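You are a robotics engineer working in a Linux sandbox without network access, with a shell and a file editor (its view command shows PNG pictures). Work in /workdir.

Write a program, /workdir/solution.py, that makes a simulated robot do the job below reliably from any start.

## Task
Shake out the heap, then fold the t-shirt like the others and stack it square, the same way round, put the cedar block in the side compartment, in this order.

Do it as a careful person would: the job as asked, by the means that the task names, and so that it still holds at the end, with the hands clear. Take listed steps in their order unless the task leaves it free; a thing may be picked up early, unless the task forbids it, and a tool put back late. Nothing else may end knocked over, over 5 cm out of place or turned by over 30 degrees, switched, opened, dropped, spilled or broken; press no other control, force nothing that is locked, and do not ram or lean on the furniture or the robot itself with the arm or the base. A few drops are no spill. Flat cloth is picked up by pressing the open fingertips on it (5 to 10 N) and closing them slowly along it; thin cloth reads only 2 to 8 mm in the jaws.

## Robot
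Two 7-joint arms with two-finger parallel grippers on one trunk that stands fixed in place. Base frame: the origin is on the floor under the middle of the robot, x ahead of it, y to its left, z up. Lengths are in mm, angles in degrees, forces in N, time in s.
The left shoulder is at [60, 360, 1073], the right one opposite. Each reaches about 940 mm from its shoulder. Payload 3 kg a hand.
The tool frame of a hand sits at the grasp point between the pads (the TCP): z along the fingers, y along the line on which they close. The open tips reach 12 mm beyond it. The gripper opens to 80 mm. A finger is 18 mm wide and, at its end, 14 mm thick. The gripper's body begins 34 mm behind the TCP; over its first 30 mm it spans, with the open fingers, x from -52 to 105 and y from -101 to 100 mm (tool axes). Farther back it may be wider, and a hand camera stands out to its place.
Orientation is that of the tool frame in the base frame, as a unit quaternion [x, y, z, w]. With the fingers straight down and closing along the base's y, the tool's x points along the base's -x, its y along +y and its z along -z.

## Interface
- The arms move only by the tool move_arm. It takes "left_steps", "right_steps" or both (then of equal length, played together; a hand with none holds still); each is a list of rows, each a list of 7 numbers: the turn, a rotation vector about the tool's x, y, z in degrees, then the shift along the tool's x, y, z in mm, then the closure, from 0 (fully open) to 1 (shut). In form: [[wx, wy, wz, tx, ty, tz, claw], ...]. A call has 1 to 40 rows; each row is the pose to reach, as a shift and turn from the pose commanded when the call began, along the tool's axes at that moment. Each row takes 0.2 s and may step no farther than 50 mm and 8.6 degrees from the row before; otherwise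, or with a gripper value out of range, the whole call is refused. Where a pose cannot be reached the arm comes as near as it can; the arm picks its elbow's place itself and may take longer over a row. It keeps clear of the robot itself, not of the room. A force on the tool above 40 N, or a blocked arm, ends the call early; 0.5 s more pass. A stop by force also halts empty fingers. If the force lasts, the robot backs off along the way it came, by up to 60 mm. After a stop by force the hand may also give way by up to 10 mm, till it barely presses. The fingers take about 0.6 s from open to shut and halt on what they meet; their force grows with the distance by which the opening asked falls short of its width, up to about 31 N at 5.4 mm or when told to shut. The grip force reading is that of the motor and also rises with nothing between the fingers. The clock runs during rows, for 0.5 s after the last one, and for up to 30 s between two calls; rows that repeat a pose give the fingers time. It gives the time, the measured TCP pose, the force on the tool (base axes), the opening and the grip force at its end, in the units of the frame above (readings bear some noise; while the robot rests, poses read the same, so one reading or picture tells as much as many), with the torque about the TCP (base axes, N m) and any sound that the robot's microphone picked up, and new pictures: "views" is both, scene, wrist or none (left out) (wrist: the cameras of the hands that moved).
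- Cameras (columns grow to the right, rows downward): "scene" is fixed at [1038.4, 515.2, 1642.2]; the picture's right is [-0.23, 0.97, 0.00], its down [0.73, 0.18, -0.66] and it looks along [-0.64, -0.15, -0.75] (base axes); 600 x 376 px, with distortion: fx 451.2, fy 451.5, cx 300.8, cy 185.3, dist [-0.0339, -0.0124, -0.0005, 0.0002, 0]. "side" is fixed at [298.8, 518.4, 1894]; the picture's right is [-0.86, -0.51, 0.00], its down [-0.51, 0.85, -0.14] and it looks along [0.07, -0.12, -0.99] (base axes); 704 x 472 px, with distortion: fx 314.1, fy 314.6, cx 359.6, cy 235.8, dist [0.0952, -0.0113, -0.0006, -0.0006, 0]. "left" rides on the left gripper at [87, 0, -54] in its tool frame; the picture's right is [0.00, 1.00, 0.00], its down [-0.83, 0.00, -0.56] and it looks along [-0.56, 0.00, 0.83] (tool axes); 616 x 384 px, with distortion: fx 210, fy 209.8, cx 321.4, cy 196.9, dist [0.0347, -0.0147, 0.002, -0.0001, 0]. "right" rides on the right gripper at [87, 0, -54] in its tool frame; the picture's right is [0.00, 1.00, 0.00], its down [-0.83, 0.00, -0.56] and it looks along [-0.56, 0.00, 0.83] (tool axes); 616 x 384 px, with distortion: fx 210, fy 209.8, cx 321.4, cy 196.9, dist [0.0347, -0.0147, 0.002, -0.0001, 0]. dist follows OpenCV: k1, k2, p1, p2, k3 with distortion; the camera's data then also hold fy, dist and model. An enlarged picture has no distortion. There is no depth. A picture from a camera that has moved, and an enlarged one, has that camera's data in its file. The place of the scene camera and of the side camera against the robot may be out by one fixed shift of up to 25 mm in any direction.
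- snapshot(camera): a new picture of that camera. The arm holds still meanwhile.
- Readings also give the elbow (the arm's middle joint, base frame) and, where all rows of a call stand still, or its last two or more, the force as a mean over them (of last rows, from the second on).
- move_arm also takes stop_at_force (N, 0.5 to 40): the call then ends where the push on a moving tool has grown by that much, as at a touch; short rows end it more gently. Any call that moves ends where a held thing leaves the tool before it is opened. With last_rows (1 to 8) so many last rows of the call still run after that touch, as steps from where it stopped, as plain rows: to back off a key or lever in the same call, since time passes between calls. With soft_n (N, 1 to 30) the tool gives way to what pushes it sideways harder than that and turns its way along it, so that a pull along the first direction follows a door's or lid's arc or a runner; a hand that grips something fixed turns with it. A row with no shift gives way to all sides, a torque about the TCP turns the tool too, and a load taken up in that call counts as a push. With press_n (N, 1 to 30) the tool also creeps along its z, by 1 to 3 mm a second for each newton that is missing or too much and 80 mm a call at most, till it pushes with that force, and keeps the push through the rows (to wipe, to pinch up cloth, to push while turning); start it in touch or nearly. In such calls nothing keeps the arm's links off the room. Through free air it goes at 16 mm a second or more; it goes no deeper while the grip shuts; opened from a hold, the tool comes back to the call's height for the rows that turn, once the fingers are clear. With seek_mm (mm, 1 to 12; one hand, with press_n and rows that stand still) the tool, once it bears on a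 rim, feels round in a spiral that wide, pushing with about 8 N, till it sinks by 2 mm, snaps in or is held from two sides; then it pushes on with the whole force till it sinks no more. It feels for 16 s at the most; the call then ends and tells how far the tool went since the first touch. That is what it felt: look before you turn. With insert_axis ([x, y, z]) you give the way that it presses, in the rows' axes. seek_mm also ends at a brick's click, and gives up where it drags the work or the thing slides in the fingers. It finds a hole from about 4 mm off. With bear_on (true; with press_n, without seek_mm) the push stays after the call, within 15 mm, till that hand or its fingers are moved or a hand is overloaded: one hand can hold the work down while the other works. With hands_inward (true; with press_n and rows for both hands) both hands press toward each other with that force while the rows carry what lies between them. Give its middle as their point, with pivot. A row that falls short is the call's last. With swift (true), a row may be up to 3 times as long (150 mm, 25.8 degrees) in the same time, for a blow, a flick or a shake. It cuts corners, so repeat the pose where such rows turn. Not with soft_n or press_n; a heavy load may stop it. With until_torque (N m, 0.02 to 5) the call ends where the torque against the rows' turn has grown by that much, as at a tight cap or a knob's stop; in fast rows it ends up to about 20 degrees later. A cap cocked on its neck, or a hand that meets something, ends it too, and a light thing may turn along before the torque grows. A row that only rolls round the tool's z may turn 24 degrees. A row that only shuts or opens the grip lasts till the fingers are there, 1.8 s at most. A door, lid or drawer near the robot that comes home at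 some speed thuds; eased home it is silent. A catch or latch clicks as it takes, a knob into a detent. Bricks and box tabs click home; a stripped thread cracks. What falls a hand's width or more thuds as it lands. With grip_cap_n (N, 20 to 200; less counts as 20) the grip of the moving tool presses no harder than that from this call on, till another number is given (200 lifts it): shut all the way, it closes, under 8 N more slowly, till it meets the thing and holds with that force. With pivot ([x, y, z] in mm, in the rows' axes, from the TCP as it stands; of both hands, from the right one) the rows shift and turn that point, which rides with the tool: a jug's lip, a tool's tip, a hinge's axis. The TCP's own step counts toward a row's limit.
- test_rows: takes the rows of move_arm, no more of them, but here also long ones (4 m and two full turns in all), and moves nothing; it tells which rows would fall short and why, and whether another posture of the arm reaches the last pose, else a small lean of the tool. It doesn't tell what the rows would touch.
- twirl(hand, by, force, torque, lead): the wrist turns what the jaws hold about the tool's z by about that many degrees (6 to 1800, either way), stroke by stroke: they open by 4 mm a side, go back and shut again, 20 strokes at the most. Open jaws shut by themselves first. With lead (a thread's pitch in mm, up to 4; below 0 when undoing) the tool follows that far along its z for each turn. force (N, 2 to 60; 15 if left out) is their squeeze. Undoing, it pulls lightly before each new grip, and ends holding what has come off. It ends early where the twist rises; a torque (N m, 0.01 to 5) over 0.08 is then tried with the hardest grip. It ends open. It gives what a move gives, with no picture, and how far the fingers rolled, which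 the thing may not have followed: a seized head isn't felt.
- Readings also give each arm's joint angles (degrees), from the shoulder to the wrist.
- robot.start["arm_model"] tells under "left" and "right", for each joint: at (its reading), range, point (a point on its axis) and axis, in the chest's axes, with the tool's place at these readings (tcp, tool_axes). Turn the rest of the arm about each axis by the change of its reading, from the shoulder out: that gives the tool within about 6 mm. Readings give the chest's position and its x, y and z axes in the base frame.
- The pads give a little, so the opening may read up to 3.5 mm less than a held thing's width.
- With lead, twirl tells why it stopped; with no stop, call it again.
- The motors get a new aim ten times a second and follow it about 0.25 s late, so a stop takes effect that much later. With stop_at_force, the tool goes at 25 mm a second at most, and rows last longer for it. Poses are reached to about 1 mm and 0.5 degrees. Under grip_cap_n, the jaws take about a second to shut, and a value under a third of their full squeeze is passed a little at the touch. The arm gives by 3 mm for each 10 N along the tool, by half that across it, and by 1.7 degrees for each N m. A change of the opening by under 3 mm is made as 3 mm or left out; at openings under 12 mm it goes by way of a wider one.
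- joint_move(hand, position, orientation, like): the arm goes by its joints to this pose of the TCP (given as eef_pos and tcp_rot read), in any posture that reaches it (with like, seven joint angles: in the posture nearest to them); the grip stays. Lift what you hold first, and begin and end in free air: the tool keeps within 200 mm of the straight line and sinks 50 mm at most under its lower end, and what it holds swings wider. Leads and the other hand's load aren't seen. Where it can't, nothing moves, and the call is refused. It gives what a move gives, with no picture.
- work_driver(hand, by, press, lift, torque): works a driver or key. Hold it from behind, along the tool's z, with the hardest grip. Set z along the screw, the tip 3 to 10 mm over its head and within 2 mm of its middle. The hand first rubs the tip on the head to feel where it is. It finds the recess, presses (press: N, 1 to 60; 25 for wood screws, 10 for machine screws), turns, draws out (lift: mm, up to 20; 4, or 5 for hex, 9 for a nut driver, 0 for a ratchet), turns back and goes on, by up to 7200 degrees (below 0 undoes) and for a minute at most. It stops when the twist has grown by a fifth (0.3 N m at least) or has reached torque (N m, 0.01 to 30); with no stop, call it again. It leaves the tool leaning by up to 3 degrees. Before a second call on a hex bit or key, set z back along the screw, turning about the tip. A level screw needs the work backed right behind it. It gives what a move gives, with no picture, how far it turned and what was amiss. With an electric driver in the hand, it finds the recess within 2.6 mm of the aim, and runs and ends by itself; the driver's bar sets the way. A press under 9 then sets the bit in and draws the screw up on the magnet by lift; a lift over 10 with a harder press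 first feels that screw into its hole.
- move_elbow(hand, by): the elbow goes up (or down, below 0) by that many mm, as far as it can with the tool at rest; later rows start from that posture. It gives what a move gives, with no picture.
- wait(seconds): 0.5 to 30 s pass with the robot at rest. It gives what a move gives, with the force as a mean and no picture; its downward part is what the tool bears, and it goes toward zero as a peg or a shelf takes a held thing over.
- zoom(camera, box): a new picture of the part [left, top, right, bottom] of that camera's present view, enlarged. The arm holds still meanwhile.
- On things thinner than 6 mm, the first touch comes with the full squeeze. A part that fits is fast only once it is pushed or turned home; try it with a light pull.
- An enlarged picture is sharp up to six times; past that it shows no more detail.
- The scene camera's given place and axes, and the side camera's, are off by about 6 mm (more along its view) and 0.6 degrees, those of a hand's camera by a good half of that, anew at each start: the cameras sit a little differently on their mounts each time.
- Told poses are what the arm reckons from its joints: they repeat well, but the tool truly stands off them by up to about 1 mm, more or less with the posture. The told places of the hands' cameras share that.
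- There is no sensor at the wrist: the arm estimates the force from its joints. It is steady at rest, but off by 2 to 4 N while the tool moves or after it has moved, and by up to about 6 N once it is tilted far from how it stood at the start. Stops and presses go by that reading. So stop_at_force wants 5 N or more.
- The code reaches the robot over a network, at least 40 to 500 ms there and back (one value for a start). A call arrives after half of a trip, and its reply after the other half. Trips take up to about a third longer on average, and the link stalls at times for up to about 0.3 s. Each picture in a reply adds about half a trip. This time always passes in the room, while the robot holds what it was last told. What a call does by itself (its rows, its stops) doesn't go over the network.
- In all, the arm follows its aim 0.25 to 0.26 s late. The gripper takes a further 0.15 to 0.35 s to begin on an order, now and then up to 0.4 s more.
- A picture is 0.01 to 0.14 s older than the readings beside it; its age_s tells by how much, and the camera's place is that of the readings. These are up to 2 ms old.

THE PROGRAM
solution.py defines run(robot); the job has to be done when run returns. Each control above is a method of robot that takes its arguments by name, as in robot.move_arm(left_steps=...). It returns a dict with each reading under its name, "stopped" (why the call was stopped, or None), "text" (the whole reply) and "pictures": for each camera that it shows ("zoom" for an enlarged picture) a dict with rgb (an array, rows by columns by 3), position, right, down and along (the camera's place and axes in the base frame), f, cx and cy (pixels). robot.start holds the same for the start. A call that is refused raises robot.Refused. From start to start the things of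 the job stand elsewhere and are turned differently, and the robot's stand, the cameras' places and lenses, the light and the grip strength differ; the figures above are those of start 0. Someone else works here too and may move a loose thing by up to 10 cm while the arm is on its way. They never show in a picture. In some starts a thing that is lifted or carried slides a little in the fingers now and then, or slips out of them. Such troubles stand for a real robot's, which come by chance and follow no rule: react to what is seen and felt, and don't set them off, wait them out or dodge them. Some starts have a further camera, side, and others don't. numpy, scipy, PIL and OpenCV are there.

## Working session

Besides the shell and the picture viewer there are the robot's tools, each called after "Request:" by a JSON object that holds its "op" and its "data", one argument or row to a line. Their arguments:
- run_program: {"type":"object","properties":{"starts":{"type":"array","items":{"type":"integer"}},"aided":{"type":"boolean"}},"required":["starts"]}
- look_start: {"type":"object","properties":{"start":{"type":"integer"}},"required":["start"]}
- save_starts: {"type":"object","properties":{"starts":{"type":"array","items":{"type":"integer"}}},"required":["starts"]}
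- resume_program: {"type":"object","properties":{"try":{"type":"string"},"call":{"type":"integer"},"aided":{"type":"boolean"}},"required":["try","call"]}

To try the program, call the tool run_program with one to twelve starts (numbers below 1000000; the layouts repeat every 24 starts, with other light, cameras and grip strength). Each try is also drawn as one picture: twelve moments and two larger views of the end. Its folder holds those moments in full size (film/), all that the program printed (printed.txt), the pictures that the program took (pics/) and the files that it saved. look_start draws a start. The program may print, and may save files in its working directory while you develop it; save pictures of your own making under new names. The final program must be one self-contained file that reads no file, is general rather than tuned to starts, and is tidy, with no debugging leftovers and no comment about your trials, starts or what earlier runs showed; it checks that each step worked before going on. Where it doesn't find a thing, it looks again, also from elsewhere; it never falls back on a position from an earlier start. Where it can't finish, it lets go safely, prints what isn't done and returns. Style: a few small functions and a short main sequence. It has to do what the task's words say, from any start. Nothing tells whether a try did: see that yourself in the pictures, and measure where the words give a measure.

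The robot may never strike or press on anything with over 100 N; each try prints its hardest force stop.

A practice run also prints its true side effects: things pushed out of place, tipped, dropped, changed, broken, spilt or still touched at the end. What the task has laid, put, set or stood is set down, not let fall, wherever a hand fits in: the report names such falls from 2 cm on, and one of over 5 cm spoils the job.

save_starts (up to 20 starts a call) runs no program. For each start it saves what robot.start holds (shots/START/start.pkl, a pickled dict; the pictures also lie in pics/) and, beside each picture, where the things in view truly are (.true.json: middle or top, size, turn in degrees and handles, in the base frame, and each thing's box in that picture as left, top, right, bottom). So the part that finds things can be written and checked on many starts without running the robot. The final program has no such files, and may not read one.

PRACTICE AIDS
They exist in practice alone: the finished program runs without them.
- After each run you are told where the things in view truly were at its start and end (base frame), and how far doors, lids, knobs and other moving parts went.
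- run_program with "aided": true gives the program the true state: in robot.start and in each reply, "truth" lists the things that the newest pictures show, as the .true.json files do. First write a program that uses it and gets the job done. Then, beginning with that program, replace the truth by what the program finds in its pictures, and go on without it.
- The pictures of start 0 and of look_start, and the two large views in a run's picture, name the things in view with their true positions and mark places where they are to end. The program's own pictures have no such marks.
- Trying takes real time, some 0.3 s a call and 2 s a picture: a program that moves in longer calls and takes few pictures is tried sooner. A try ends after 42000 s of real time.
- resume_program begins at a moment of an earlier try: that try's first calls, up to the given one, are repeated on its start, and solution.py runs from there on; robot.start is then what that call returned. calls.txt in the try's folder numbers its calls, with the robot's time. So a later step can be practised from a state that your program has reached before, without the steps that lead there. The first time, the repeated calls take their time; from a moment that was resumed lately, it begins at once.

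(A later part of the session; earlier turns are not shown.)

```bash
cd /workdir; python3 -m py_compile solution.py && echo compiles; wc -l solution.py; grep -n -i -E "truth|open\(|pickle|imwrite|np\.load|note\(|traceback|#.*(start|trial|run )" solution.py | head -20; grep -n -E "^(import|from) " solution.py; grep -n "PATIENCE_S" solution.py
```

```text
compiles
1304 solution.py
6:from straight down. A site is [x, y, heading]; a spot is (ahead, leftward) from a site.
8:from contextlib import suppress
9:from itertools import product
11:import cv2
12:import numpy as np
13:from scipy import ndimage
14:from scipy.spatial.transform import Rotation
24:PATIENCE_S = 850
1189:            if not tries_left or bench.arms.reply["time"] > PATIENCE_S:
```

```bash
cd /workdir; for d in runs/026_start*; do cmp -s solution.py $d/solution.py && echo -n "same " || echo -n "DIFFERENT "; done; echo
```

```text
same same same same same same same same same same same same 
```

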